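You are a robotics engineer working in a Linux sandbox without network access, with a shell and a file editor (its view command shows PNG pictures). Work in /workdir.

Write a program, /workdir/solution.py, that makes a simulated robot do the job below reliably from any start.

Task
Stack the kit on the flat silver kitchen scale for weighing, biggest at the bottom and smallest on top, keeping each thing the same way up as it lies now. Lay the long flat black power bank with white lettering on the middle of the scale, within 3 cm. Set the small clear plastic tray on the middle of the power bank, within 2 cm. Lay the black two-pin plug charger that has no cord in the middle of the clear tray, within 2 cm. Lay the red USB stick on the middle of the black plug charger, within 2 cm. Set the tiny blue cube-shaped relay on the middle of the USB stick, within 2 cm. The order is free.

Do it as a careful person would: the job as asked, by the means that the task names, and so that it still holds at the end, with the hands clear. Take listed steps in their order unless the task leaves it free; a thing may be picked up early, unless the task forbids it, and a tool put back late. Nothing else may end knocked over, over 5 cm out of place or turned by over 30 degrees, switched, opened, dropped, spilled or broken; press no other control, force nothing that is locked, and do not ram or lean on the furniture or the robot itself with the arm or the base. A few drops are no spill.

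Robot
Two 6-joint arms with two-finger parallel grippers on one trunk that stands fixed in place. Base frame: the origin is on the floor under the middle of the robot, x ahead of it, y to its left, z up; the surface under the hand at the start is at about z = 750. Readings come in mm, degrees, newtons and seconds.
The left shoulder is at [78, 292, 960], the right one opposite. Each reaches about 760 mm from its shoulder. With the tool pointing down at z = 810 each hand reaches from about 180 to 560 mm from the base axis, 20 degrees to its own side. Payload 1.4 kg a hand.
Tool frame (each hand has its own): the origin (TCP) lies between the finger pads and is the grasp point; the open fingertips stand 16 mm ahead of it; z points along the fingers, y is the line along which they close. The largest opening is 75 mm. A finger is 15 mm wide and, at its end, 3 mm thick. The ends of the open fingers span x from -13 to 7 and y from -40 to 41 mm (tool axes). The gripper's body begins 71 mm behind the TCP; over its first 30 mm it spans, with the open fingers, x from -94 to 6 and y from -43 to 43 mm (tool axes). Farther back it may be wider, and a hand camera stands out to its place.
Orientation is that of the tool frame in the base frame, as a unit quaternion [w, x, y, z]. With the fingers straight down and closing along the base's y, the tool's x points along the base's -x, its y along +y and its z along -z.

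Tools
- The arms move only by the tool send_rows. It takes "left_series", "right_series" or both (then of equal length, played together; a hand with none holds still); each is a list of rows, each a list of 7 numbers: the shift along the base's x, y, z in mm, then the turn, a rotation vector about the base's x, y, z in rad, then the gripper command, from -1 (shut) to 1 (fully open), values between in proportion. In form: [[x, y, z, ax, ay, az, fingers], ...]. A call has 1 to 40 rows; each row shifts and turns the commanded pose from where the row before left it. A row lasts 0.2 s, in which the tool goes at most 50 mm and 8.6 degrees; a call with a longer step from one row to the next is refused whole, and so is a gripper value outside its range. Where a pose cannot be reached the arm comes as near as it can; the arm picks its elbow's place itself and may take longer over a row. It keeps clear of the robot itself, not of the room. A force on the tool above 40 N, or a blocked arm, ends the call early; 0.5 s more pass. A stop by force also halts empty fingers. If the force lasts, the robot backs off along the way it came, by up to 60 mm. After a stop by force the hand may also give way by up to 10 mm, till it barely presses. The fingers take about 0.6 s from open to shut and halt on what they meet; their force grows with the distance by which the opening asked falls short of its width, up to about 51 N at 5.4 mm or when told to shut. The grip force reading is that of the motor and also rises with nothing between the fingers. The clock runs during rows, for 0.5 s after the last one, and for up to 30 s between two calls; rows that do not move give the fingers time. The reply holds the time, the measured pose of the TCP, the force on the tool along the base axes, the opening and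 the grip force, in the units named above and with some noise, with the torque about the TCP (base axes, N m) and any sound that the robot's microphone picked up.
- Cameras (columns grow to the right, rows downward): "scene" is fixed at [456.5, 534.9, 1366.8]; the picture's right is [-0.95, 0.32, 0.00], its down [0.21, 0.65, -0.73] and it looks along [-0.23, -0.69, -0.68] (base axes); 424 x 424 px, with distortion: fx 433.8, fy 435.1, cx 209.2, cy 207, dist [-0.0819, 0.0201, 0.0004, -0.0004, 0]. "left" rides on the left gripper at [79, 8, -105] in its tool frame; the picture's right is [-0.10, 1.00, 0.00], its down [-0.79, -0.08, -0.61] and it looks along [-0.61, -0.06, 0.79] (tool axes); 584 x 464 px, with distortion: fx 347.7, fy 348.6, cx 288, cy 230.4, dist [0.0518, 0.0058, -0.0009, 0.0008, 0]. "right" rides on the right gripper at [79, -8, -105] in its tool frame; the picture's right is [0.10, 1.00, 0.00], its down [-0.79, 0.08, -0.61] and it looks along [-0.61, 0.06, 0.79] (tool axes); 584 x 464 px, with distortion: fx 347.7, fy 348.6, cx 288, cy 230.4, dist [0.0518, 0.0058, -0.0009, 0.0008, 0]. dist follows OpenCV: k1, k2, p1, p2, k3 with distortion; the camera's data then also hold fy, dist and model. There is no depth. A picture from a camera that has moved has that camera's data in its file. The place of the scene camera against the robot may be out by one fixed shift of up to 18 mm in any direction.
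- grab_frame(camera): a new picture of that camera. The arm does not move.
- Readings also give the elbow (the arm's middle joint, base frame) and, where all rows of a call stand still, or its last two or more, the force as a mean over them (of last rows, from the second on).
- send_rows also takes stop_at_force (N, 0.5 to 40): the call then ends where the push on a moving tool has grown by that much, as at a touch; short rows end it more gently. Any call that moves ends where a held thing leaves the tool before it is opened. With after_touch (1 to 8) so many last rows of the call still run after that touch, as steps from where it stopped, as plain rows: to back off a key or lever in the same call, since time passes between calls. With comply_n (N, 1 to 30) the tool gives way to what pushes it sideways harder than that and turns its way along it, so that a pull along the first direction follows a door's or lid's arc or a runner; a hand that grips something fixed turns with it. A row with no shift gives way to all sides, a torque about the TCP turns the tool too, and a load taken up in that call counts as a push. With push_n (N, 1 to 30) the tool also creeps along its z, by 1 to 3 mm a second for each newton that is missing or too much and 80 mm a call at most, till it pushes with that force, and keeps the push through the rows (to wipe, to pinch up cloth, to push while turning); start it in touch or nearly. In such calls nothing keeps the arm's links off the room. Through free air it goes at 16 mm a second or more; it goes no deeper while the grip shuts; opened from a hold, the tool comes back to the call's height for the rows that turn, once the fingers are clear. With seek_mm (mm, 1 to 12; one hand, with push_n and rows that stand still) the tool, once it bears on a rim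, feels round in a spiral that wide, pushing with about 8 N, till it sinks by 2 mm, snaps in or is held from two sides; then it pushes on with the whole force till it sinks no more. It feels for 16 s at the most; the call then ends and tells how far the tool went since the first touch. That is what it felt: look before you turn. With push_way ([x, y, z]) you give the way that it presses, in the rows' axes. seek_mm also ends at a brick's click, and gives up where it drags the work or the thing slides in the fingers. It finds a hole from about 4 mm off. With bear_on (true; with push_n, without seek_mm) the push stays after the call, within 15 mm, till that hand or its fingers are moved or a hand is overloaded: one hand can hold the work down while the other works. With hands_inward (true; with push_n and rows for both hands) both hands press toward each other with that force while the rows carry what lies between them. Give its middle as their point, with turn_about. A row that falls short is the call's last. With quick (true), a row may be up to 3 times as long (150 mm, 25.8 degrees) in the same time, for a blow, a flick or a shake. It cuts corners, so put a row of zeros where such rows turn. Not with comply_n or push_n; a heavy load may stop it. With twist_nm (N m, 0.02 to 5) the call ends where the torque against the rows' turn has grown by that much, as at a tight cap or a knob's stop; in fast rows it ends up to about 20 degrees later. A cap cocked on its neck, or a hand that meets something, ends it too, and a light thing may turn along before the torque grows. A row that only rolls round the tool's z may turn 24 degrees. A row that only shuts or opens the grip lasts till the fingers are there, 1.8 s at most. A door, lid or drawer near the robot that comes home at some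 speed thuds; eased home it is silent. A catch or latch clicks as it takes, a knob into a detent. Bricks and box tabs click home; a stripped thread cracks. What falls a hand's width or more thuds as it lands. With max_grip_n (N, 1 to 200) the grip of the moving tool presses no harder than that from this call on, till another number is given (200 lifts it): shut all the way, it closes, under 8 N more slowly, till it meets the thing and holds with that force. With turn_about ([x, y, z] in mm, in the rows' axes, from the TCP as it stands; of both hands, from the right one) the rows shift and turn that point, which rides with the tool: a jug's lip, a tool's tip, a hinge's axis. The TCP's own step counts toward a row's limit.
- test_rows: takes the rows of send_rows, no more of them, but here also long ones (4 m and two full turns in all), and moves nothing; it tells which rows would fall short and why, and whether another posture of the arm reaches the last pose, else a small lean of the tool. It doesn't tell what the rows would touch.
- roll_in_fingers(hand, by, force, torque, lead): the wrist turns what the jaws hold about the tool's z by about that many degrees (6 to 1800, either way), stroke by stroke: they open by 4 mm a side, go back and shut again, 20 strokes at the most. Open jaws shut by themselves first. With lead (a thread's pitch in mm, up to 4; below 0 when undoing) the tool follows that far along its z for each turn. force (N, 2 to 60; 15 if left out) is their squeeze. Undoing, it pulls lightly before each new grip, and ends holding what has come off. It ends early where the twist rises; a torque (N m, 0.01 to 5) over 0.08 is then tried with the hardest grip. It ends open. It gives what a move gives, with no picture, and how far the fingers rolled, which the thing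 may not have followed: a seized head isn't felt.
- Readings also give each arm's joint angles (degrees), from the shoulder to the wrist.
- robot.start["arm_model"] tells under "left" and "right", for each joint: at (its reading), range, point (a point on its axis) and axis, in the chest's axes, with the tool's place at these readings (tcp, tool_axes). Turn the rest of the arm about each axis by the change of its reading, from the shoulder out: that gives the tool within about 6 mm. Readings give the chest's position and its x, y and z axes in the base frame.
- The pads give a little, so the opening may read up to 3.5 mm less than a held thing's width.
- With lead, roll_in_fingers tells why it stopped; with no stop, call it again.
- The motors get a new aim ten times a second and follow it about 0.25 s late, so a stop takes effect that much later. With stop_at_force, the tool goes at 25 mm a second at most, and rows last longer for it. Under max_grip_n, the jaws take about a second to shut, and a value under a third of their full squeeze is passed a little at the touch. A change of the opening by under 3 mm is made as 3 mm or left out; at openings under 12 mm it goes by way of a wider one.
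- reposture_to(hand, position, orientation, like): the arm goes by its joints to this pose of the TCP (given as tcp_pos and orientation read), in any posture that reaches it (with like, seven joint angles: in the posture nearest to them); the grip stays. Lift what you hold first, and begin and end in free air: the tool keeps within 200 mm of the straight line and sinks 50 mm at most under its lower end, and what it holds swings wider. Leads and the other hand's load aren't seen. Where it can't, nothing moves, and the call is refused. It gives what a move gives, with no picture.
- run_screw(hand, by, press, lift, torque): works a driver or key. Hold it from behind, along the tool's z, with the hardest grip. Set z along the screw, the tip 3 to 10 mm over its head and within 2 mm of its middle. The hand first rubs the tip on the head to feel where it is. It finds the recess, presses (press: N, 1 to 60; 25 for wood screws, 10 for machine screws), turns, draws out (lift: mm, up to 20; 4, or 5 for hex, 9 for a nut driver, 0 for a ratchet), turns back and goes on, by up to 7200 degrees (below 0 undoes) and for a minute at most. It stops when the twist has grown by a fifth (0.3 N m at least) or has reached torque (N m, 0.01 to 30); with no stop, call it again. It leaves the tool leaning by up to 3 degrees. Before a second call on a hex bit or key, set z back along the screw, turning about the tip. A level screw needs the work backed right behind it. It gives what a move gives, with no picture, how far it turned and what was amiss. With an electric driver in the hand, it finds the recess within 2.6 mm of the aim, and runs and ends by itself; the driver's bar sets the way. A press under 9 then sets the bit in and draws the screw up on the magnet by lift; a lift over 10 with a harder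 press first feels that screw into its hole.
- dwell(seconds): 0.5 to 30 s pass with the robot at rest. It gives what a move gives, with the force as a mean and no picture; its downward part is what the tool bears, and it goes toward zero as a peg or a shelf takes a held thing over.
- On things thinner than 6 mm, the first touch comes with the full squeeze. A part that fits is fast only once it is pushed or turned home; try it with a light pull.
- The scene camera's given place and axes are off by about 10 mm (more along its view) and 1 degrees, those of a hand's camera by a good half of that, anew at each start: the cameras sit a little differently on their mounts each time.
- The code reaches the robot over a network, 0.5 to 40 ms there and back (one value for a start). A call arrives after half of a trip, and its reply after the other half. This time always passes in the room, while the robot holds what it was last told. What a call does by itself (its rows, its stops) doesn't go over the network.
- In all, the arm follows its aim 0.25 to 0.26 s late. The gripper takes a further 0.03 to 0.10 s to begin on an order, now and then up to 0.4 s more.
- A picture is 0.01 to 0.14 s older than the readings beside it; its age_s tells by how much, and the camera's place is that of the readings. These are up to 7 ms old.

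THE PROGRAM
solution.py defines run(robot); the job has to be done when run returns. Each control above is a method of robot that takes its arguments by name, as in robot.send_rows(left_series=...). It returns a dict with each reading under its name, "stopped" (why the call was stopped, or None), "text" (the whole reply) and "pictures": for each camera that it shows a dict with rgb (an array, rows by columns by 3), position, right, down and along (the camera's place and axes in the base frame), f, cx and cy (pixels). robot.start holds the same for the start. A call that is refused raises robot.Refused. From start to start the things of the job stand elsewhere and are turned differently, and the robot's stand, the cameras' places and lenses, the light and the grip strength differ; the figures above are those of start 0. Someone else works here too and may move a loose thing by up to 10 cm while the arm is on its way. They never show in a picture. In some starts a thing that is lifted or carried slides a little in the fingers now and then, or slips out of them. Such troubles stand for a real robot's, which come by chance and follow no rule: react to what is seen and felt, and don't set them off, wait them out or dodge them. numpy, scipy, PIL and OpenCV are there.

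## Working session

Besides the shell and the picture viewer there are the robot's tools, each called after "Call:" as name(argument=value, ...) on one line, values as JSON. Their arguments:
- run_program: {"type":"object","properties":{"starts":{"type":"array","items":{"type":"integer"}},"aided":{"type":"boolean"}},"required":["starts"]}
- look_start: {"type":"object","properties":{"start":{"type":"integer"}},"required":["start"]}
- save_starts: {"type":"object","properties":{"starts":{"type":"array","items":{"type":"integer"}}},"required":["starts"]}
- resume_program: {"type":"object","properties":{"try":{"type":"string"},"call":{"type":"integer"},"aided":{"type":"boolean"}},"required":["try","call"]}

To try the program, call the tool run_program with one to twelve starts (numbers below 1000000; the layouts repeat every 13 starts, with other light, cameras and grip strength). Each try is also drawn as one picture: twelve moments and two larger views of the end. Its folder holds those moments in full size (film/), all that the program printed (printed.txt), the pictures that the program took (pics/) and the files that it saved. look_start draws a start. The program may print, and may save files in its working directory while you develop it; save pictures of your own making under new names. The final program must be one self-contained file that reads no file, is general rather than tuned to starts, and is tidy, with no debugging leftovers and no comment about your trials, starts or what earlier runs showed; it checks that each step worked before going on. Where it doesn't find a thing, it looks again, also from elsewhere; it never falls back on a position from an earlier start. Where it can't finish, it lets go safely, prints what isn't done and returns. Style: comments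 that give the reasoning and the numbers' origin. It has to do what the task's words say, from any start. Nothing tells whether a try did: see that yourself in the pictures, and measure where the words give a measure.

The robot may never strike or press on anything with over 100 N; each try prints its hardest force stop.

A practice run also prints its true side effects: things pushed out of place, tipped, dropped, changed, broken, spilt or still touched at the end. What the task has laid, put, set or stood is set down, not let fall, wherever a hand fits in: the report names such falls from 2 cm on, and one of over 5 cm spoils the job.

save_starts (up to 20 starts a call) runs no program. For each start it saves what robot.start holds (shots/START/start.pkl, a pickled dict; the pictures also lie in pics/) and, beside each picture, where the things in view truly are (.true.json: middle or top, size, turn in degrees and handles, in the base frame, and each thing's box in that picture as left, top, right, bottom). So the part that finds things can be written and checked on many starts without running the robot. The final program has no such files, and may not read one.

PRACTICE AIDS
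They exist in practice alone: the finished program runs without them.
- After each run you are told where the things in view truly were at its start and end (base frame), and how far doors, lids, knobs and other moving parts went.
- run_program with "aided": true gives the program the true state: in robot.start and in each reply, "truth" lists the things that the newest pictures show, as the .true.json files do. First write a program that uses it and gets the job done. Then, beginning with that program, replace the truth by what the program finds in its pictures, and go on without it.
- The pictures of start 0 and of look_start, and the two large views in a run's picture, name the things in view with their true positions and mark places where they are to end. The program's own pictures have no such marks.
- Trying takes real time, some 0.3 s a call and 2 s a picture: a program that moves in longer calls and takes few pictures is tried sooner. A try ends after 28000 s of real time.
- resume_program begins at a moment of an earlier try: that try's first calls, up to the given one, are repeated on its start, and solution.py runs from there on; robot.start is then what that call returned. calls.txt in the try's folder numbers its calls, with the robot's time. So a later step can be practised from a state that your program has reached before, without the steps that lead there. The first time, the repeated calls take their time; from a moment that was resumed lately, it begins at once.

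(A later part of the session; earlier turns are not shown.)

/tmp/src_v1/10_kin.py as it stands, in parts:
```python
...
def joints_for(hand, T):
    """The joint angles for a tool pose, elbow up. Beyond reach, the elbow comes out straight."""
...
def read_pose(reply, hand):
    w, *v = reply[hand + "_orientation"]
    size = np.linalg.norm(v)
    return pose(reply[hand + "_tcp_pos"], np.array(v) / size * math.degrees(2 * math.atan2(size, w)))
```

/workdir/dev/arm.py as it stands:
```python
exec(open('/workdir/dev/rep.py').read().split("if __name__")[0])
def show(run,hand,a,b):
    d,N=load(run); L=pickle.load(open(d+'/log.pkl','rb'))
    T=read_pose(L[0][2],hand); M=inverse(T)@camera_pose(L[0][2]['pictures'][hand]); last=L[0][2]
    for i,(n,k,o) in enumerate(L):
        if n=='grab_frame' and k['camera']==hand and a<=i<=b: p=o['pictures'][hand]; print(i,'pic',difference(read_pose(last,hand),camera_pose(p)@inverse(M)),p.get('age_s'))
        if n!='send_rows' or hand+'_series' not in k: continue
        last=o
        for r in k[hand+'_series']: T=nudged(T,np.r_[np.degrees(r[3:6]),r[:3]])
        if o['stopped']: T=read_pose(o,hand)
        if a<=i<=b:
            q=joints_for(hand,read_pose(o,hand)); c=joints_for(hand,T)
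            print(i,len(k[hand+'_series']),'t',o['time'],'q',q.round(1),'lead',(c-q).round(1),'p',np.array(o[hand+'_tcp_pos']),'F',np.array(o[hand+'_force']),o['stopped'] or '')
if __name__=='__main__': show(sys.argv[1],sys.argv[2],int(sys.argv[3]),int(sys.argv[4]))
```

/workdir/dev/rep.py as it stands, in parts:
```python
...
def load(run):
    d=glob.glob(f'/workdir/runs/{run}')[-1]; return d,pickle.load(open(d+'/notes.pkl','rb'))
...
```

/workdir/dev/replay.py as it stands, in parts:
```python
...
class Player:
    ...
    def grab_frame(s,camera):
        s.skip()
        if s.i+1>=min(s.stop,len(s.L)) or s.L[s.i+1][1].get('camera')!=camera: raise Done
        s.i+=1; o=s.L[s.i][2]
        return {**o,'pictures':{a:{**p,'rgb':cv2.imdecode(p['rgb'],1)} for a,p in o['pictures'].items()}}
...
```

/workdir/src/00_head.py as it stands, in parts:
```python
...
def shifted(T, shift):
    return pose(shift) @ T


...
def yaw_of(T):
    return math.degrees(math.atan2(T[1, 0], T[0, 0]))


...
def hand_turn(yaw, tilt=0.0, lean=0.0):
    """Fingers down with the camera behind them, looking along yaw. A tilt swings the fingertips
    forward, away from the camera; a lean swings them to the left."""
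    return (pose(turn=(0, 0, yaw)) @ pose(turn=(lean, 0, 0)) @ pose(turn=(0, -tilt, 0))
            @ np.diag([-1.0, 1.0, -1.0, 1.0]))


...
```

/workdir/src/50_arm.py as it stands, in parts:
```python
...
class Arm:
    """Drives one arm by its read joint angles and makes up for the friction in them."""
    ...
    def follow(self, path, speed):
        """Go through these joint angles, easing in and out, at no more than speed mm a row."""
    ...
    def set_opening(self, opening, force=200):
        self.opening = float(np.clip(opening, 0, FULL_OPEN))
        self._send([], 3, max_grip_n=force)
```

Call:
resume_program(try="010_start6", call=41, aided=true)

```text
start 6: the program ran to its end; ended at 101 s after 11 calls; force stops 0; side effects: none; picture: runs/011_start6/film.png
truly, at the start (base frame, mm): power bank middle [517.0, 69.0, 758.0], turned -90.0 degrees; kitchen scale middle [451.0, -206.0, 759.0], turned 7.0 degrees; small clear tray middle [557.0, 197.0, 762.0], turned -90.0 degrees; plug charger middle [396.0, 90.0, 762.0], turned -90.0 degrees; usb stick middle [454.0, 345.0, 754.0], turned -90.0 degrees; relay middle [629.0, 247.0, 758.0], turned 58.0 degrees; wide clear box lid middle [525.0, 531.0, 928.0], turned -89.0 degrees; wide clear box middle [525.0, 531.0, 850.0], turned -89.0 degrees; kitchen scale tare button middle [516.0, -285.0, 769.0], slid to -0.0 (shut 0.0, open 2.0); keypad double zero key middle [694.0, 302.0, 770.0], slid to -0.0 (shut 0.0, open 3.0); keypad dot key middle [694.0, 321.0, 770.0], slid to -0.0 (shut 0.0, open 3.0); keypad zero key middle [694.0, 350.0, 770.0], slid to -0.0 (shut 0.0, open 3.0); forward arrow key middle [693.0, 383.0, 770.0], slid to -0.0 (shut 0.0, open 3.0); down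 arrow key middle [693.0, 402.0, 770.0], slid to -0.0 (shut 0.0, open 3.0); back arrow key middle [692.0, 421.0, 770.0], slid to -0.0 (shut 0.0, open 3.0); keypad ok key middle [713.0, 302.0, 770.0], slid to -0.0 (shut 0.0, open 3.0)
truly, at the end (base frame, mm): power bank middle [515.0, -13.0, 758.0], turned -91.0 degrees; kitchen scale middle [451.0, -206.0, 759.0], turned 7.0 degrees; small clear tray middle [557.0, 197.0, 762.0], turned -90.0 degrees; plug charger middle [396.0, 90.0, 762.0], turned -90.0 degrees; usb stick middle [454.0, 345.0, 754.0], turned -90.0 degrees; relay middle [629.0, 247.0, 758.0], turned 58.0 degrees; rechargeable cell middle [717.0, -27.0, 761.0], turned -106.0 degrees; rechargeable cell middle [724.0, -3.0, 761.0], turned -100.0 degrees; rechargeable cell middle [725.0, 26.0, 761.0], turned -104.0 degrees; cell tray middle [726.0, 11.0, 755.0], turned -101.0 degrees; rechargeable cell middle [737.0, 49.0, 761.0], turned -97.0 degrees; cell tester middle [732.0, -118.0, 764.0], turned -81.0 degrees; test button middle [727.0, -139.0, 769.0], slid to -0.0 (shut 0.0, open 3.0); kitchen scale tare button middle [516.0, -285.0, 769.0], slid to -0.0 (shut 0.0, open 2.0); pliers middle [700.0, 175.0, 758.0], turned -76.0 degrees; cell charger middle [725.0, -235.0, 764.0], turned -95.0 degrees
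truly, parts that move: kitchen scale tare button slides from 0 (shut) to 2 (open) mm: -0 at the start, -0 to -0 on the way, -0 at the end; keypad double zero key slides from 0 (shut) to 3 (open) mm: -0 at the start, -0 to -0 on the way, -0 at the end; keypad dot key slides from 0 (shut) to 3 (open) mm: -0 at the start, -0 to -0 on the way, -0 at the end; keypad zero key slides from 0 (shut) to 3 (open) mm: -0 at the start, -0 to -0 on the way, -0 at the end; forward arrow key slides from 0 (shut) to 3 (open) mm: -0 at the start, -0 to -0 on the way, -0 at the end; down arrow key slides from 0 (shut) to 3 (open) mm: -0 at the start, -0 to -0 on the way, -0 at the end; back arrow key slides from 0 (shut) to 3 (open) mm: -0 at the start, -0 to -0 on the way, -0 at the end; keypad ok key slides from 0 (shut) to 3 (open) mm: -0 at the start, -0 to -0 on the way, -0 at the end
0 [406.9  -4.8 935.9] 0.05
1 [407.   -4.7 936.2] 0.023
   97.3 [507.4, -1.3, 847.7] [32.2, 66.2, 0.0, 32.1, 67.6, 94.3, 37.8]
2 [405.   -5.6 929.4] 0.021
   98.4 [509.1, -0.0, 849.8] [32.2, 66.2, 0.0, 31.7, 67.6, 94.3, 37.8]
3 [405.9  -5.  930.6] 0.053
   99.4 [509.1, 0.1, 849.8] [32.2, 66.2, 0.0, 31.7, 67.6, 94.3, 37.8]
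4 [405.9  -4.9 930.6] 0.041
   100.4 [509.1, 0.1, 849.9] [32.2, 66.2, 0.0, 31.6, 67.6, 94.3, 37.8]
5 [405.9  -4.9 930.6] 0.039
   101.5 [509.2, 0.2, 849.9] [32.2, 66.2, 0.0, 31.6, 67.6, 94.3, 37.8]
```

View /workdir/runs/011_start6/six.png

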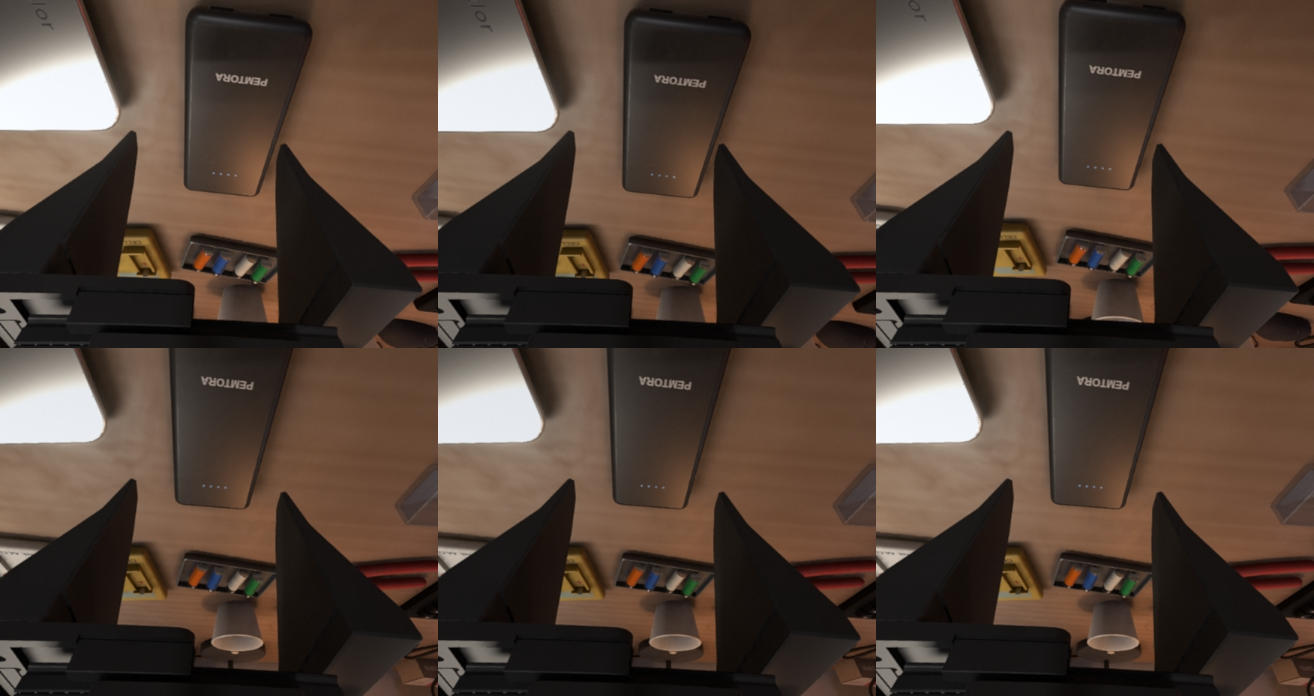

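```bash
cd /workdir && cat > solution.py <<'E'
import cv2, numpy as np, time, pickle
def run(robot):
    P=[]
    for i in range(22):
        P.append(robot.grab_frame(camera='right')['pictures']['right']); time.sleep(0.12)
    g=[cv2.cvtColor(p['rgb'],cv2.COLOR_RGB2GRAY) for p in P]
    pts=np.array([[300,55],[277,210],[310,288]],np.float32)
    out=[]
    for a,p in zip(g,P):
        s=''
        for x,y in pts.astype(int):
            r=cv2.matchTemplate(a,g[-1][y-25:y+25,x-35:x+35],cv2.TM_CCOEFF_NORMED); l=cv2.minMaxLoc(r)[3]; s+='(%d,%d)'%(l[0]-x+35,l[1]-y+25)
        print(s,p['position'],'%.1f'%np.degrees(np.arcsin(p['along'][2])),p['age_s'])
E
```

```text
(no output)
```

Call:
resume_program(try="010_start6", call=41, aided=true)

```text
start 6: the program ran to its end; ended at 99 s after 22 calls; force stops 0; side effects: none; picture: runs/012_start6/film.png
truly, at the start (base frame, mm): power bank middle [517.0, 69.0, 758.0], turned -90.0 degrees; kitchen scale middle [451.0, -206.0, 759.0], turned 7.0 degrees; small clear tray middle [557.0, 197.0, 762.0], turned -90.0 degrees; plug charger middle [396.0, 90.0, 762.0], turned -90.0 degrees; usb stick middle [454.0, 345.0, 754.0], turned -90.0 degrees; relay middle [629.0, 247.0, 758.0], turned 58.0 degrees; wide clear box lid middle [525.0, 531.0, 928.0], turned -89.0 degrees; wide clear box middle [525.0, 531.0, 850.0], turned -89.0 degrees; kitchen scale tare button middle [516.0, -285.0, 769.0], slid to -0.0 (shut 0.0, open 2.0); keypad double zero key middle [694.0, 302.0, 770.0], slid to -0.0 (shut 0.0, open 3.0); keypad dot key middle [694.0, 321.0, 770.0], slid to -0.0 (shut 0.0, open 3.0); keypad zero key middle [694.0, 350.0, 770.0], slid to -0.0 (shut 0.0, open 3.0); forward arrow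 key middle [693.0, 383.0, 770.0], slid to -0.0 (shut 0.0, open 3.0); down arrow key middle [693.0, 402.0, 770.0], slid to -0.0 (shut 0.0, open 3.0); back arrow key middle [692.0, 421.0, 770.0], slid to -0.0 (shut 0.0, open 3.0); keypad ok key middle [713.0, 302.0, 770.0], slid to -0.0 (shut 0.0, open 3.0)
truly, at the end (base frame, mm): power bank middle [515.0, -13.0, 758.0], turned -91.0 degrees; kitchen scale middle [451.0, -206.0, 759.0], turned 7.0 degrees; small clear tray middle [557.0, 197.0, 762.0], turned -90.0 degrees; plug charger middle [396.0, 90.0, 762.0], turned -90.0 degrees; usb stick middle [454.0, 345.0, 754.0], turned -90.0 degrees; relay middle [629.0, 247.0, 758.0], turned 58.0 degrees; rechargeable cell middle [717.0, -27.0, 761.0], turned -106.0 degrees; rechargeable cell middle [724.0, -3.0, 761.0], turned -100.0 degrees; rechargeable cell middle [725.0, 26.0, 761.0], turned -104.0 degrees; cell tray middle [726.0, 11.0, 755.0], turned -101.0 degrees; rechargeable cell middle [737.0, 49.0, 761.0], turned -97.0 degrees; cell tester middle [732.0, -118.0, 764.0], turned -81.0 degrees; test button middle [727.0, -139.0, 769.0], slid to -0.0 (shut 0.0, open 3.0); kitchen scale tare button middle [516.0, -285.0, 769.0], slid to -0.0 (shut 0.0, open 2.0); pliers middle [700.0, 175.0, 758.0], turned -76.0 degrees; cell charger middle [725.0, -235.0, 764.0], turned -95.0 degrees
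truly, parts that move: kitchen scale tare button slides from 0 (shut) to 2 (open) mm: -0 at the start, -0 to -0 on the way, -0 at the end; keypad double zero key slides from 0 (shut) to 3 (open) mm: -0 at the start, -0 to -0 on the way, -0 at the end; keypad dot key slides from 0 (shut) to 3 (open) mm: -0 at the start, -0 to -0 on the way, -0 at the end; keypad zero key slides from 0 (shut) to 3 (open) mm: -0 at the start, -0 to -0 on the way, -0 at the end; forward arrow key slides from 0 (shut) to 3 (open) mm: -0 at the start, -0 to -0 on the way, -0 at the end; down arrow key slides from 0 (shut) to 3 (open) mm: -0 at the start, -0 to -0 on the way, -0 at the end; back arrow key slides from 0 (shut) to 3 (open) mm: -0 at the start, -0 to -0 on the way, -0 at the end; keypad ok key slides from 0 (shut) to 3 (open) mm: -0 at the start, -0 to -0 on the way, -0 at the end
(19,59)(13,46)(10,44) [406.9  -4.8 935.9] -36.4 0.05
(22,68)(15,53)(12,51) [407.1  -4.6 936.1] -36.2 0.023
(25,79)(18,63)(14,60) [406.5  -4.6 931.8] -36.8 0.02
(27,84)(19,66)(15,63) [404.7  -5.9 930.3] -37.7 0.027
(24,75)(17,59)(13,56) [406.2  -4.8 931.4] -37.3 0.024
(23,71)(16,56)(12,53) [405.8  -5.1 930. ] -37.6 0.031
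(22,68)(15,53)(12,51) [404.7  -5.7 929. ] -38.0 0.028
(19,59)(14,46)(10,44) [404.8  -5.6 929.2] -37.9 0.034
(16,49)(12,38)(8,36) [404.9  -5.6 929.3] -37.9 0.041
(13,40)(9,30)(7,29) [404.9  -5.6 929.3] -37.9 0.048
(9,27)(7,21)(5,19) [404.9  -5.6 929.3] -37.9 0.022
(6,17)(4,13)(3,12) [404.9  -5.6 929.2] -37.9 0.029
(2,7)(2,5)(1,5) [405.3  -5.5 929.7] -37.8 0.035
(0,0)(0,0)(0,0) [405.8  -5.1 930.4] -37.5 0.032
(0,0)(0,0)(0,0) [405.8  -5.1 930.4] -37.5 0.039
(0,0)(0,0)(0,0) [405.8  -5.1 930.4] -37.5 0.046
(0,0)(0,0)(0,0) [405.8  -5.1 930.4] -37.5 0.043
(0,0)(0,0)(0,0) [405.8  -5.1 930.4] -37.5 0.05
(0,0)(0,0)(0,0) [405.8  -5.1 930.4] -37.5 0.023
(0,0)(0,0)(0,0) [405.8  -5.1 930.4] -37.5 0.03
(0,0)(0,0)(0,0) [405.8  -5.1 930.4] -37.5 0.027
(0,0)(0,0)(0,0) [405.8  -5.1 930.4] -37.5 0.024
```

```bash
cd /workdir && export OMP_NUM_THREADS=1 && cat > /tmp/a.py <<'E'
exec(open('/workdir/dev/rep.py').read().split("if __name__")[0])
for d in sorted(glob.glob('/workdir/runs/010_*')+glob.glob('/workdir/runs/009_*')):
    N=pickle.load(open(d+'/notes.pkl','rb')); L=pickle.load(open(d+'/log.pkl','rb')); seen=set(); out=[]
    for n in N:
        if n['kind']!='fit' or n['cam']=='scene' or n['call'] in seen: continue
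        c=n['call']; seen.add(c); h=n['cam']
        j=max(i for i in range(c) if L[i][0]!='grab_frame'); o=L[j][2]; q=joints_for(h,read_pose(o,h))
        best=max([m for s,m in n['report'].values() if s>.3] or [9])
        k=5*6*(h=='right')+24; rest=n['after']['state'][k:k+6]
        if q[2]<48 or best<.6: out.append('%d%s r%d e%d s%d m%.1f rest%.1f'%(c,h[0],len(L[j][1].get(h+'_series',[])),q[2],q[1],best,np.linalg.norm(rest[3:])))
    print(d[-8:],'; '.join(out))
E
python /tmp/a.py
```

```text
Traceback (most recent call last):
  File "/tmp/a.py", line 3, in <module>
    N=pickle.load(open(d+'/notes.pkl','rb')); L=pickle.load(open(d+'/log.pkl','rb')); seen=set(); out=[]
                  ~~~~^^^^^^^^^^^^^^^^^^^^^
FileNotFoundError: [Errno 2] No such file or directory: '/workdir/runs/009_start1/notes.pkl'
```

```bash
cd /workdir && export OMP_NUM_THREADS=1 && sed -i "s#glob.glob('/workdir/runs/009_\*')#glob.glob('/workdir/runs/007_*')#" /tmp/a.py && python /tmp/a.py
```

```text
_start21 
_start25 13l r11 e93 s5 m0.6 rest0.1
_start26 32r r2 e63 s56 m0.5 rest1.0; 124r r2 e79 s47 m0.4 rest0.4
0_start2 25r r23 e34 s66 m0.9 rest0.3; 29r r3 e42 s67 m0.8 rest0.5; 36r r3 e47 s67 m0.8 rest1.1; 42r r6 e45 s67 m0.8 rest0.8; 134r r13 e35 s61 m0.9 rest1.3; 145r r3 e47 s63 m0.7 rest0.6; 259r r3 e44 s58 m0.9 rest0.5; 261r r4 e41 s59 m0.9 rest0.6; 344r r3 e43 s58 m1.0 rest0.4; 346r r4 e42 s59 m0.9 rest0.7; 444r r3 e42 s58 m0.9 rest0.3; 446r r4 e41 s60 m0.9 rest0.8; 526r r3 e44 s58 m0.9 rest0.5; 528r r4 e41 s60 m0.9 rest0.9; 622r r3 e44 s57 m0.9 rest0.3; 624r r4 e40 s60 m1.0 rest0.9; 702r r3 e47 s56 m0.9 rest0.5; 704r r4 e42 s59 m0.9 rest1.0; 793r r3 e46 s56 m0.9 rest0.4; 795r r4 e43 s58 m1.0 rest0.7; 873r r3 e46 s57 m0.9 rest0.7; 875r r4 e40 s60 m1.0 rest0.9; 962r r3 e47 s56 m0.9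 rest0.6; 964r r4 e42 s59 m0.9 rest0.6; 1042r r3 e45 s57 m0.9 rest0.3; 1044r r4 e40 s60 m1.0 rest1.2
_start21 
_start25 
_start26 122r r18 e39 s60 m1.0 rest1.1; 237l r10 e120 s26 m0.0 rest1.0
0_start4 114r r16 e42 s59 m1.0 rest1.0
0_start6 25l r19 e44 s59 m1.0 rest0.5; 32l r3 e54 s61 m0.0 rest0.4; 39l r14 e41 s49 m1.0 rest0.5; 42r r21 e33 s64 m0.0 rest0.0; 44r r9 e63 s36 m0.2 rest0.0; 48r r20 e33 s66 m0.5 rest0.0; 59r r3 e39 s69 m1.0 rest1.2; 67r r3 e41 s69 m1.0 rest1.6; 78r r6 e39 s67 m1.0 rest1.2; 193r r17 e40 s60 m1.0 rest0.8; 291l r19 e33 s66 m0.9 rest1.2; 297l r3 e45 s66 m0.9 rest1.3; 299l r6 e47 s67 m0.9 rest1.5; 310l r6 e45 s66 m0.9 rest1.2
```

```bash
cd /workdir && cat src/00_head.py src/10_kin.py src/50_arm.py > solution.py && cat >> solution.py <<'E'

import time
def run(robot):
    arm=Arm(robot,'right'); time.sleep(3)
    def shot(): return robot.grab_frame(camera='right')['pictures']['right']
    def test(label,q,speed):
        arm.follow(np.linspace(arm.joints,q,8)[1:],speed); a=shot(); q0=arm.joints; time.sleep(3); b=shot()
        g=[cv2.cvtColor(p['rgb'],cv2.COLOR_RGB2GRAY) for p in (a,b)]
        r=cv2.matchTemplate(g[0],g[1][60:150,190:380],cv2.TM_CCOEFF_NORMED); l=cv2.minMaxLoc(r)[3]
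        print(label,speed,(l[0]-190,l[1]-60),(a['position']-b['position']).round(0),q0[1:3].round(0))
        arm.set_opening(75)
    def Q(e,sw=32,z=860):
        best=min((joints_for('right',shifted(hand_turn(sw-37,12),(60+r*math.cos(math.radians(sw)),-300+r*math.sin(math.radians(sw)),z))) for r in range(200,620)),key=lambda q:abs(q[2]-e)); return best
    for e,sp in ((100,30),(33,30),(100,30),(33,12),(100,12),(38,30),(100,30),(44,30),(100,30),(55,30),(33,9),(45,9)):
        test(e,Q(e),sp)
    park=joints_for('right',shifted(hand_turn(0,10),(210,-400,1030)))
    for e in (33,38,50):
        arm.follow(np.linspace(arm.joints,park,8)[1:],30); test('park%d'%e,Q(e),30)
E
```

```text
(no output)
```

Call:
resume_program(try="010_start6", call=41, aided=true)

```text
start 6: the program ran to its end; ended at 220 s after 63 calls; force stops 0; side effects: none; picture: runs/013_start6/film.png
truly, at the start (base frame, mm): power bank middle [517.0, 69.0, 758.0], turned -90.0 degrees; kitchen scale middle [451.0, -206.0, 759.0], turned 7.0 degrees; small clear tray middle [557.0, 197.0, 762.0], turned -90.0 degrees; plug charger middle [396.0, 90.0, 762.0], turned -90.0 degrees; usb stick middle [454.0, 345.0, 754.0], turned -90.0 degrees; relay middle [629.0, 247.0, 758.0], turned 58.0 degrees; wide clear box lid middle [525.0, 531.0, 928.0], turned -89.0 degrees; wide clear box middle [525.0, 531.0, 850.0], turned -89.0 degrees; kitchen scale tare button middle [516.0, -285.0, 769.0], slid to -0.0 (shut 0.0, open 2.0); keypad double zero key middle [694.0, 302.0, 770.0], slid to -0.0 (shut 0.0, open 3.0); keypad dot key middle [694.0, 321.0, 770.0], slid to -0.0 (shut 0.0, open 3.0); keypad zero key middle [694.0, 350.0, 770.0], slid to -0.0 (shut 0.0,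 open 3.0); forward arrow key middle [693.0, 383.0, 770.0], slid to -0.0 (shut 0.0, open 3.0); down arrow key middle [693.0, 402.0, 770.0], slid to -0.0 (shut 0.0, open 3.0); back arrow key middle [692.0, 421.0, 770.0], slid to -0.0 (shut 0.0, open 3.0); keypad ok key middle [713.0, 302.0, 770.0], slid to -0.0 (shut 0.0, open 3.0)
truly, at the end (base frame, mm): power bank middle [515.0, -13.0, 758.0], turned -91.0 degrees; kitchen scale middle [451.0, -206.0, 759.0], turned 7.0 degrees; small clear tray middle [557.0, 197.0, 762.0], turned -90.0 degrees; plug charger middle [396.0, 90.0, 762.0], turned -90.0 degrees; usb stick middle [454.0, 345.0, 754.0], turned -90.0 degrees; relay middle [629.0, 247.0, 758.0], turned 58.0 degrees; kitchen scale tare button middle [516.0, -285.0, 769.0], slid to -0.0 (shut 0.0, open 2.0); rechargeable cell middle [717.0, -27.0, 761.0], turned -106.0 degrees; rechargeable cell middle [724.0, -3.0, 761.0], turned -100.0 degrees; cell tray middle [726.0, 11.0, 755.0], turned -101.0 degrees; rechargeable cell middle [725.0, 26.0, 761.0], turned -104.0 degrees; test button middle [727.0, -139.0, 769.0], slid to -0.0 (shut 0.0, open 3.0); cell tester middle [732.0, -118.0, 764.0], turned -81.0 degrees; rechargeable cell middle [737.0, 49.0, 761.0], turned -97.0 degrees; cell charger middle [725.0, -235.0, 764.0], turned -95.0 degrees; pliers middle [700.0, 175.0, 758.0], turned -76.0 degrees
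truly, parts that move: kitchen scale tare button slides from 0 (shut) to 2 (open) mm: -0 at the start, -0 to -0 on the way, -0 at the end; keypad double zero key slides from 0 (shut) to 3 (open) mm: -0 at the start, -0 to -0 on the way, -0 at the end; keypad dot key slides from 0 (shut) to 3 (open) mm: -0 at the start, -0 to -0 on the way, -0 at the end; keypad zero key slides from 0 (shut) to 3 (open) mm: -0 at the start, -0 to -0 on the way, -0 at the end; forward arrow key slides from 0 (shut) to 3 (open) mm: -0 at the start, -0 to -0 on the way, -0 at the end; down arrow key slides from 0 (shut) to 3 (open) mm: -0 at the start, -0 to -0 on the way, -0 at the end; back arrow key slides from 0 (shut) to 3 (open) mm: -0 at the start, -0 to -0 on the way, -0 at the end; keypad ok key slides from 0 (shut) to 3 (open) mm: -0 at the start, -0 to -0 on the way, -0 at the end
100 30 (-37, -59) [3. 2. 2.] [ 27. 100.]
33 30 (11, 53) [ 1.  1. -2.] [64. 34.]
100 30 (-34, -55) [1. 1. 2.] [27. 99.]
33 12 (8, 27) [0. 0. 1.] [64. 35.]
100 12 (0, 0) [0. 0. 0.] [ 26. 100.]
38 30 (13, 46) [-0. -1. -1.] [61. 39.]
100 30 (-12, -21) [2. 1. 1.] [26. 99.]
44 30 (6, 20) [-1. -1. -1.] [59. 44.]
100 30 (0, 0) [0. 0. 0.] [26. 99.]
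55 30 (0, 0) [-0.  0. -0.] [53. 55.]
33 9 (9, 33) [-1. -1. -1.] [64. 34.]
45 9 (-5, -22) [2. 1. 3.] [58. 44.]
park33 30 (13, 45) [-1. -0.  0.] [66. 32.]
park38 30 (1, 3) [-0. -0. -0.] [63. 37.]
park50 30 (0, 0) [ 0. -0.  0.] [57. 49.]
```

```bash
cd /workdir && export OMP_NUM_THREADS=1 && python dev/arm.py 010_start6 right 50 78 | cut -c1-140; python dev/arm.py 010_start2 right 134 160 | cut -c1-140
```

```text
50 8 t 116.0 q [32.5 69.4 36.2 59.5  4.7 38.1] lead [ 0.2  0.2  0.9 -0.8  0.2  0.4] p [515.3   5.8 802.2] F [-8.1 -5.2  0.2] 
51 3 t 117.1 q [32.5 70.  36.5 59.1  4.7 38.2] lead [-0.  -0.3  0.2 -0.3 -0.2  0.1] p [514.5   4.8 795.2] F [3.3 1.1 0.5] 
52 3 t 118.2 q [32.4 69.4 36.4 59.5  4.4 38.2] lead [ 0.1 -1.1  0.2 -0.3 -0.   0.1] p [515.2   5.1 801.4] F [-2.1 -1.6 -0.6] 
53 3 t 119.3 q [32.5 69.2 37.1 58.4  4.5 38.2] lead [ 0.   0.5 -0.4  0.3 -0.  -0. ] p [516.2   6.7 800.1] F [4.9 3.2 1.6] 
54 3 t 120.6 q [32.3 69.2 38.8 58.3  4.4 38.1] lead [ 0.1 -0.4 -1.5  0.6  0.   0. ] p [510.7   1.4 791.6] F [-7.4 -4.9 -1.6] 
55 3 t 121.7 q [32.5 68.  37.3 58.1  4.5 38.1] lead [ 0.  -0.2 -0.2 -0.1 -0.1  0.1] p [519.    9.1 810.5] F [-3.4 -2.3 -0.8] 
56 3 t 122.8 q [32.3 68.7 38.7 57.9  4.5 38.2] lead [ 0.1  0.7 -1.   0.6  0.   0. ] p [514.3   3.3 797.2] F [-9.  -6.5 -0.5] 
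57 3 t 123.9 q [32.5 68.5 37.5 57.8  4.4 38.1] lead [ 0.1 -0.2 -0.1  0.1 -0.1  0.1] p [518.2   8.5 805. ] F [5.8 3.6 0.4] 
58 3 t 125.0 q [32.4 69.  39.6 57.6  4.4 38.2] lead [ 0.   0.6 -1.8  1.   0.1 -0.1] p [510.4   2.1 790. ] F [ 3.9  2.3 -0.2] 
59 pic [-0.04  0.06 -0.03 -0.07 -0.26 -0.54] 0.048
60 5 t 127.2 q [32.3 68.6 42.7 54.1  4.4 38.1] lead [-0.  -0.6 -0.3 -0.2 -0.1 -0.1] p [512.1   2.4 780.4] F [ 7.5  4.8 -1. ] 
61 3 t 128.3 q [32.4 68.8 42.1 54.   4.4 38.2] lead [-0.   0.8 -0.3 -0.  -0.   0. ] p [514.2   4.7 782. ] F [-7.6 -4.6  0.5] 
62 3 t 129.4 q [32.3 69.3 42.9 53.8  4.4 38.1] lead [-0.   0.5 -0.8  0.6 -0.  -0. ] p [510.5   1.5 773.6] F [1.7 1.8 0.4] 
63 3 t 130.6 q [32.4 68.6 41.2 54.4  4.5 38.2] lead [-0.1 -0.3  0.3 -0.3 -0.2 -0. ] p [516.3   5.9 787.2] F [ 7.1  4.9 -0.7] 
64 3 t 131.7 q [32.3 69.3 42.  54.6  4.5 38.1] lead [-0.1  0.7 -0.2  0.  -0.1 -0.1] p [510.9   1.9 777.1] F [-10.   -5.8   0.6] 
65 3 t 132.8 q [32.3 69.4 41.4 54.6  4.4 38.1] lead [-0.1 -0.1 -0.  -0.4 -0.  -0. ] p [512.8   3.5 778.9] F [ 0.2 -1.  -0.5] 
66 3 t 133.9 q [32.3 69.3 41.7 54.8  4.4 38.1] lead [-0.1  0.3  0.  -0.2 -0.  -0.1] p [511.7   2.3 778.5] F [-6.1 -3.4 -0.1] 
67 pic [-0.02  0.04 -0.11 -0.21 -0.56 -0.23] 0.05
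68 3 t 135.4 q [32.3 69.6 42.3 54.   4.4 38.1] lead [-0.1  0.7 -0.5  0.2 -0.1 -0.1] p [511.2   1.8 772.9] F [-1.5 -1.2  0.7] 
69 3 t 136.5 q [32.3 69.2 41.8 54.6  4.5 38.2] lead [-0.1 -0.4  0.2 -0.4 -0.2 -0.2] p [512.    2.3 778.6] F [-9.2 -5.8 -1.2] 
70 3 t 137.6 q [32.2 69.5 42.7 53.5  4.3 38.2] lead [-0.   0.9 -0.7  0.5  0.  -0.1] p [511.9   1.8 772.6] F [-7.  -4.4  0.8] 
71 3 t 138.7 q [32.3 69.5 42.5 53.7  4.3 38.2] lead [-0.  -0.7 -0.2  0.5  0.  -0.3] p [511.8   2.1 773.4] F [ 5.9  3.7 -0.9] 
72 3 t 139.8 q [32.2 69.5 42.4 53.8  4.3 38.1] lead [-0.  -0.8 -0.1  0.5  0.1 -0.2] p [512.2   1.6 773.7] F [ 5.9  4.  -1.5] 
73 3 t 141.0 q [32.3 69.4 42.5 53.9  4.3 38.2] lead [-0.  -0.7 -0.1  0.5  0.1 -0.3] p [511.1   2.3 774. ] F [ 8.3  5.1 -1. ] 
74 3 t 142.1 q [32.2 69.1 43.3 53.4  4.3 38.2] lead [-0.1 -0.2 -1.   0.9  0.1 -0.4] p [511.4   1.1 773.8] F [ 5.5  3.9 -0.6] 
75 3 t 143.2 q [32.3 68.8 43.3 53.6  4.2 38.1] lead [-0.  -0.2 -0.7  0.4  0.2 -0.3] p [510.8   2.  776.2] F [-4.4 -2.9 -0.4] 
76 3 t 144.5 q [32.3 68.8 43.2 53.6  4.4 38. ] lead [-0.1 -0.2 -0.6  0.3  0.  -0.2] p [511.    2.  776.3] F [ 0.4  0.5 -0.7] 
77 6 t 146.2 q [32.3 67.8 39.4 58.6  4.3 38. ] lead [-0.  -0.4 -0.9  0.3  0.1 -0.2] p [510.6   1.4 801.3] F [-5.7 -3.3 -2.9] 
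78 pic [ 0.    0.09 -0.05 -0.04 -0.52 -0.61] 0.043
134 pic [ 0.01 -0.06 -0.03 -0.3  -0.12  0.41] 0.084
135 3 t 220.5 q [52.8 61.5 36.2 71.3  7.4 52.8] lead [ 0.3  0.5 -0.5  0.4  0.5  0.5] p [365.9 125.1 869.1] F [2.3 1.9 0.4] 
136 10 t 223.0 q [53.6 62.8 47.5 59.5  7.9 53.3] lead [ 0.2  0.6  0.1 -0.3  0.3  0.5] p [361.2 127.9 808. ] F [-4.  -6.1 -0.4] 
137 3 t 224.1 q [53.5 62.7 46.8 59.4  7.8 53.3] lead [ 0.1 -0.4  0.2 -0.3  0.   0.4] p [363.9 130.7 811.5] F [-2.3 -3.7 -0.5] 
138 3 t 225.2 q [53.5 62.9 47.3 59.7  7.8 53.4] lead [ 0.1  0.2  0.3 -0.1 -0.   0.3] p [361.  127.6 807.5] F [-2.6 -3.7  0.1] 
139 3 t 226.4 q [53.5 62.8 46.6 59.7  7.9 53.4] lead [ 0.1 -0.5  0.3 -0.6 -0.   0.4] p [363.2 130.1 811.6] F [-2.1 -3.8 -1. ] 
140 3 t 227.5 q [53.5 63.  47.1 59.7  7.7 53.4] lead [ 0.2  0.4  0.1 -0.2  0.1  0.4] p [361.1 128.  807.4] F [-2.3 -3.7  1. ] 
141 3 t 228.7 q [53.5 62.8 46.3 59.6  7.8 53.4] lead [ 0.1 -0.5  0.6 -0.4  0.1  0.3] p [364.3 132.1 813.6] F [6.  8.3 0. ] 
142 3 t 229.8 q [53.5 63.1 46.9 60.   7.8 53.4] lead [ 0.2  0.5  0.4 -0.3  0.   0.3] p [360.9 127.4 807.6] F [-3.2 -3.1  1.8] 
143 3 t 231.0 q [53.6 63.1 46.5 59.7  7.8 53.7] lead [ 0.1 -0.5  0.2 -0.5  0.   0.2] p [362.5 130.9 810. ] F [ 1.5  0.9 -1.9] 
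144 3 t 232.1 q [53.6 63.1 47.4 59.5  7.9 53.6] lead [ 0.1 -0.3 -0.2  0.2 -0.   0.1] p [360.8 127.6 805.3] F [ 4.6  7.3 -0.5] 
145 pic [ 0.09  0.09 -0.05 -0.24 -0.01  0.14] 0.089
146 3 t 235.4 q [53.6 63.2 47.4 59.6  7.8 53.6] lead [ 0.1 -0.3 -0.1  0.1  0.1  0.1] p [360.7 127.5 805.1] F [ 2.1  3.8 -0.1] 
147 12 t 238.3 q [53.2 64.  28.6 77.2  7.7 53.3] lead [ 0.   0.7 -0.7  0.5  0.  -0.1] p [363.  125.5 880.5] F [-6.5 -7.6 -1.6] 
148 3 t 239.8 q [53.2 64.1 28.3 77.4  7.7 53.3] lead [-0.   0.6 -0.4  0.3  0.  -0.1] p [362.9 125.7 880.7] F [-3.1 -3.6 -0.1] 
149 6 t 241.7 q [46.6 53.7 52.6 67.1  3.  50.8] lead [-0.2 -0.8 -0.5  0.3 -0.3 -0.3] p [375.5  69.7 861.6] F [0.4 0.4 0.4] 
150 pic [-0.02  0.05  0.01 -0.12 -0.37  0.28] 0.074
151 3 t 243.6 q [46.5 53.9 52.2 67.3  2.9 50.7] lead [-0.1 -0.9 -0.1  0.  -0.2 -0.2] p [376.   69.4 861.9] F [ 3.2  3.7 -0.4] 
152 10 t 246.2 q [46.5 56.  60.2 56.6  3.  51.1] lead [-0.2  0.6  0.6 -0.5  0.1  0.2] p [377.7  71.7 809.9] F [-1.2  1.1  1.1] 
153 3 t 247.3 q [46.4 56.4 60.3 56.8  3.  50.9] lead [-0.1  0.4  0.2 -0.3  0.1  0.1] p [376.5  69.1 806.1] F [-4.7 -3.6  0.2] 
154 3 t 248.4 q [46.4 56.5 59.8 56.5  3.  50.9] lead [-0.  -0.3  0.1 -0.1  0.   0.1] p [379.2  71.8 807.7] F [-0.1 -0.2  0.1] 
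155 3 t 249.5 q [46.5 56.3 60.1 56.8  3.  51. ] lead [-0.1 -0.1  0.4  0.  -0.  -0.1] p [377.4  70.4 807.8] F [2.  2.9 0.3] 
156 3 t 250.7 q [46.4 56.3 60.2 56.6  3.  51. ] lead [-0.1  0.4  0.1 -0.1  0.1  0. ] p [377.5  70.5 807.5] F [-0.1  1.6  0.9] 
157 3 t 251.8 q [46.4 56.3 60.  56.9  3.  50.9] lead [-0.1  0.2  0.4 -0.4  0.1  0. ] p [377.5  70.  807.8] F [-1.7 -1.   0.5] 
158 3 t 252.9 q [46.4 56.3 60.1 56.8  3.  51. ] lead [-0.1  0.5  0.2 -0.3  0.  -0. ] p [377.5  70.2 807.7] F [-1.8 -2.2 -0.4] 
159 3 t 254.0 q [46.4 56.2 60.3 56.4  3.  50.9] lead [-0.1  0.5  0.1 -0.   0.1  0. ] p [378.3  70.6 807.5] F [-0.2  0.8 -0.1] 
160 3 t 255.1 q [46.4 56.4 60.6 56.4  3.  51. ] lead [-0.1  0.1  0.   0.1  0.  -0. ] p [376.8  69.4 805. ] F [1.7 1.  0.7] 
```

```bash
cd /workdir && export OMP_NUM_THREADS=1
python dev/rep.py 010_start4 150 400 | tail -5; python - <<'E'
exec(open('/workdir/dev/rep.py').read().split("if __name__")[0])
d,N=load('010_start4'); L=pickle.load(open(d+'/log.pkl','rb'))
p=[n for n in N if n['kind']=='plan'][-1]; print(p['box'][:3,3],yaw_of(p['box']))
last=None
for i,(n,k,o) in enumerate(L):
    for t in o.get('truth') or []:
        if t['name'] in('wide clear box',) and (t['centre'],t['yaw'])!=last: print(i,t); last=(t['centre'],t['yaw'])
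print([t for t in L[0][2]['truth'] if 'lid' in t['name'] or t['name']=='relay'])
f=[n for n in N if n['kind']=='fit' and n['call']<=p['call']][-1]; print(f['after']['frames']['relay'][:3,3])
E
```

```text
== 010_start4[150 cl5/7] s8:2.0 [160 cl5/6] s4:5.0 s4:0.9 [170 cl5/7] s8:1.3 [180 cl5/7] s4:5.2 TROUBLE(184 the plug charger does not go down onto its place) [187 ] s1:1.1 [190 ] s3:0.7 [195 ] s4:1.2 w53.1 w74.9 [203 ] 
203 PLAN pl r t0 l0 ->cl(396,-265) [205 pl9/9] w57.1 s0:0.6 [208 pl9/9] s1:0.7 [211 pl9/9] s1:0.7 w42.2 [215 pl9/6] || [218 pl9/6] s0:0.5 [220 pl9/6] s8:1.9 MOVED-pl [230 cl4/7 pl9/6] MOVED-cl [230 ] s4:6.0 s5:0.9 MOVED-pl [241 cl4/7 pl9/6] MOVED-cl [241 ] s1:1.2 [244 pl9/6] s4:4.6 s7:0.5 [257 pl9/6] s8:1.6 [267 cl6/6 pl9/6] s4:4.4 TROUBLE(271 the plug charger does not go down onto its place) [273 pl8/6] s1:1.0 [276 pl8/6] s6:0.8 [284 pl9/6] s3:0.7 w53.5 w74.9 [291 po2/7 pl9/9] MOVED-po [291 ] 
291 PLAN pl r t0 l0 ->cl(401,-275) [293 pl9/9] w57.1 s0:0.8 [296 pl9/9] s2:0.9 [300 pl9/9] s2:0.5 w42.2 [305 pl9/6] || [307 po3/7 cl5/7 pl9/6] MOVED-po [307 ] s1:0.6 [310 cl4/6 pl9/6] MOVED-cl [310 ] s0:0.9 [312 po6/7 pl8/6] s4:3.6 s4:1.2 [322 pl9/6] s1:0.6 [325 po6/7 pl8/6] s4:4.1 s4:0.9 [335 pl9/6] s0:0.6 [337 po6/7 pl8/6] s4:4.5 TROUBLE(341 the plug charger does not go down onto its place) [343 pl9/6] s1:0.6 [346 pl9/6] s8:1.1 [356 pl9/6] s4:1.8 w53.5 w74.9 [364 pl9/9] 
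364 PLAN pl r t0 l0 ->cl(399,-260) [366 pl9/9] w57.1 s1:0.6 [370 pl9/9] s0:0.7 [372 pl9/9] s2:0.7 w42.2 [377 pl9/6] || TROUBLE(378 the right arm stopped: stopped in row 5 (right hand): the held thing left the tool; the commanded pose is now the measured one) w56.8 w74.6 [383 po2/6 cl6/7] MOVED-po [383 ] adopt-pl 
383 PLAN pl r t-6 l-5 ->cl(384,-260) [385 pl8/9] w56.8 s2:0.4 [390 pl8/9] s0:0.6 [392 pl9/9] s3:0.5 w42.2 [398 pl9/6] || [400 cl6/6 pl9/6] 
[422.5  529.38 750.  ] 1.8749999999999998
0 {'name': 'wide clear box', 'centre': [425.0, 531.0, 850.0], 'size': [262.0, 150.0, 200.0], 'yaw': -89.0, 'tilt': 0, 'foot_top_z': [750.0, 950.0]}
682 {'name': 'wide clear box', 'centre': [430.0, 538.0, 850.0], 'size': [262.0, 150.0, 200.0], 'yaw': -88.0, 'tilt': 0, 'foot_top_z': [750.0, 950.0]}
[{'name': 'relay', 'centre': [432.0, 367.0, 758.0], 'size': [19.0, 16.0, 16.0], 'yaw': -159.0, 'tilt': 0, 'foot_top_z': [750.0, 765.0]}, {'name': 'wide clear box lid', 'centre': [425.0, 531.0, 928.0], 'size': [262.0, 150.0, 69.0], 'yaw': -89.0, 'tilt': 0, 'foot_top_z': [893.0, 962.0]}]
[425.2  362.65 750.  ]
```

```bash
cd /workdir && export OMP_NUM_THREADS=1 && python dev/rep.py 010_start4 660 720 | cut -c1-900; python dev/arm.py 010_start4 left 670 700 | cut -c1-170; ls runs/010_start4/film
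```

```text
== 010_start4[660 ] s0:0.5 [662 ] s1:0.7 w17.5 [666 ] || [668 cl6/7 pl5/7] s0:1.0 [670 cl5/7 pl6/7] s0:1.2 [672 cl4/7 pl5/6] MOVED-cl [672 ] s4:3.4 w28.4 w74.9 [680 cl6/9 pl4/8] MOVED-pl [680 ] 
680 PLAN re l t24 l24 ->(390,0) [683 ] TROUBLE(683 the relay is not where it was) TROUBLE(683 the left arm refused a move: row 1 steps farther than a row can; nothing moved) TROUBLE(683 the left arm refused a move: row 1 steps farther than a row can; nothing moved) TROUBLE(683 the left arm refused a move: row 1 steps farther than a row can; nothing moved) TROUBLE(683 the left arm refused a move: row 1 steps farther than a row can; nothing moved) TROUBLE(683 the left arm refused a move: row 1 steps farther than a row can; nothing moved) END 683 cpu153
682 17 t 1015.9 q [ -2.5  18.8 103.2  28.2 -46.4  -2.9] lead [ 0.4  6.3  5.3  3.3 16.2 -5.7] p [466.5 401.3 944.5] F [-0.7 -2.9 25.9] 
683 pic [ 0.14  0.08  0.12 -0.02  0.23 -0.83] 0.027
00_0s.png
01_38s.png
02_85s.png
03_116s.png
04_166s.png
05_243s.png
06_335s.png
07_463s.png
08_638s.png
09_745s.png
10_871s.png
11_1017s.png
```

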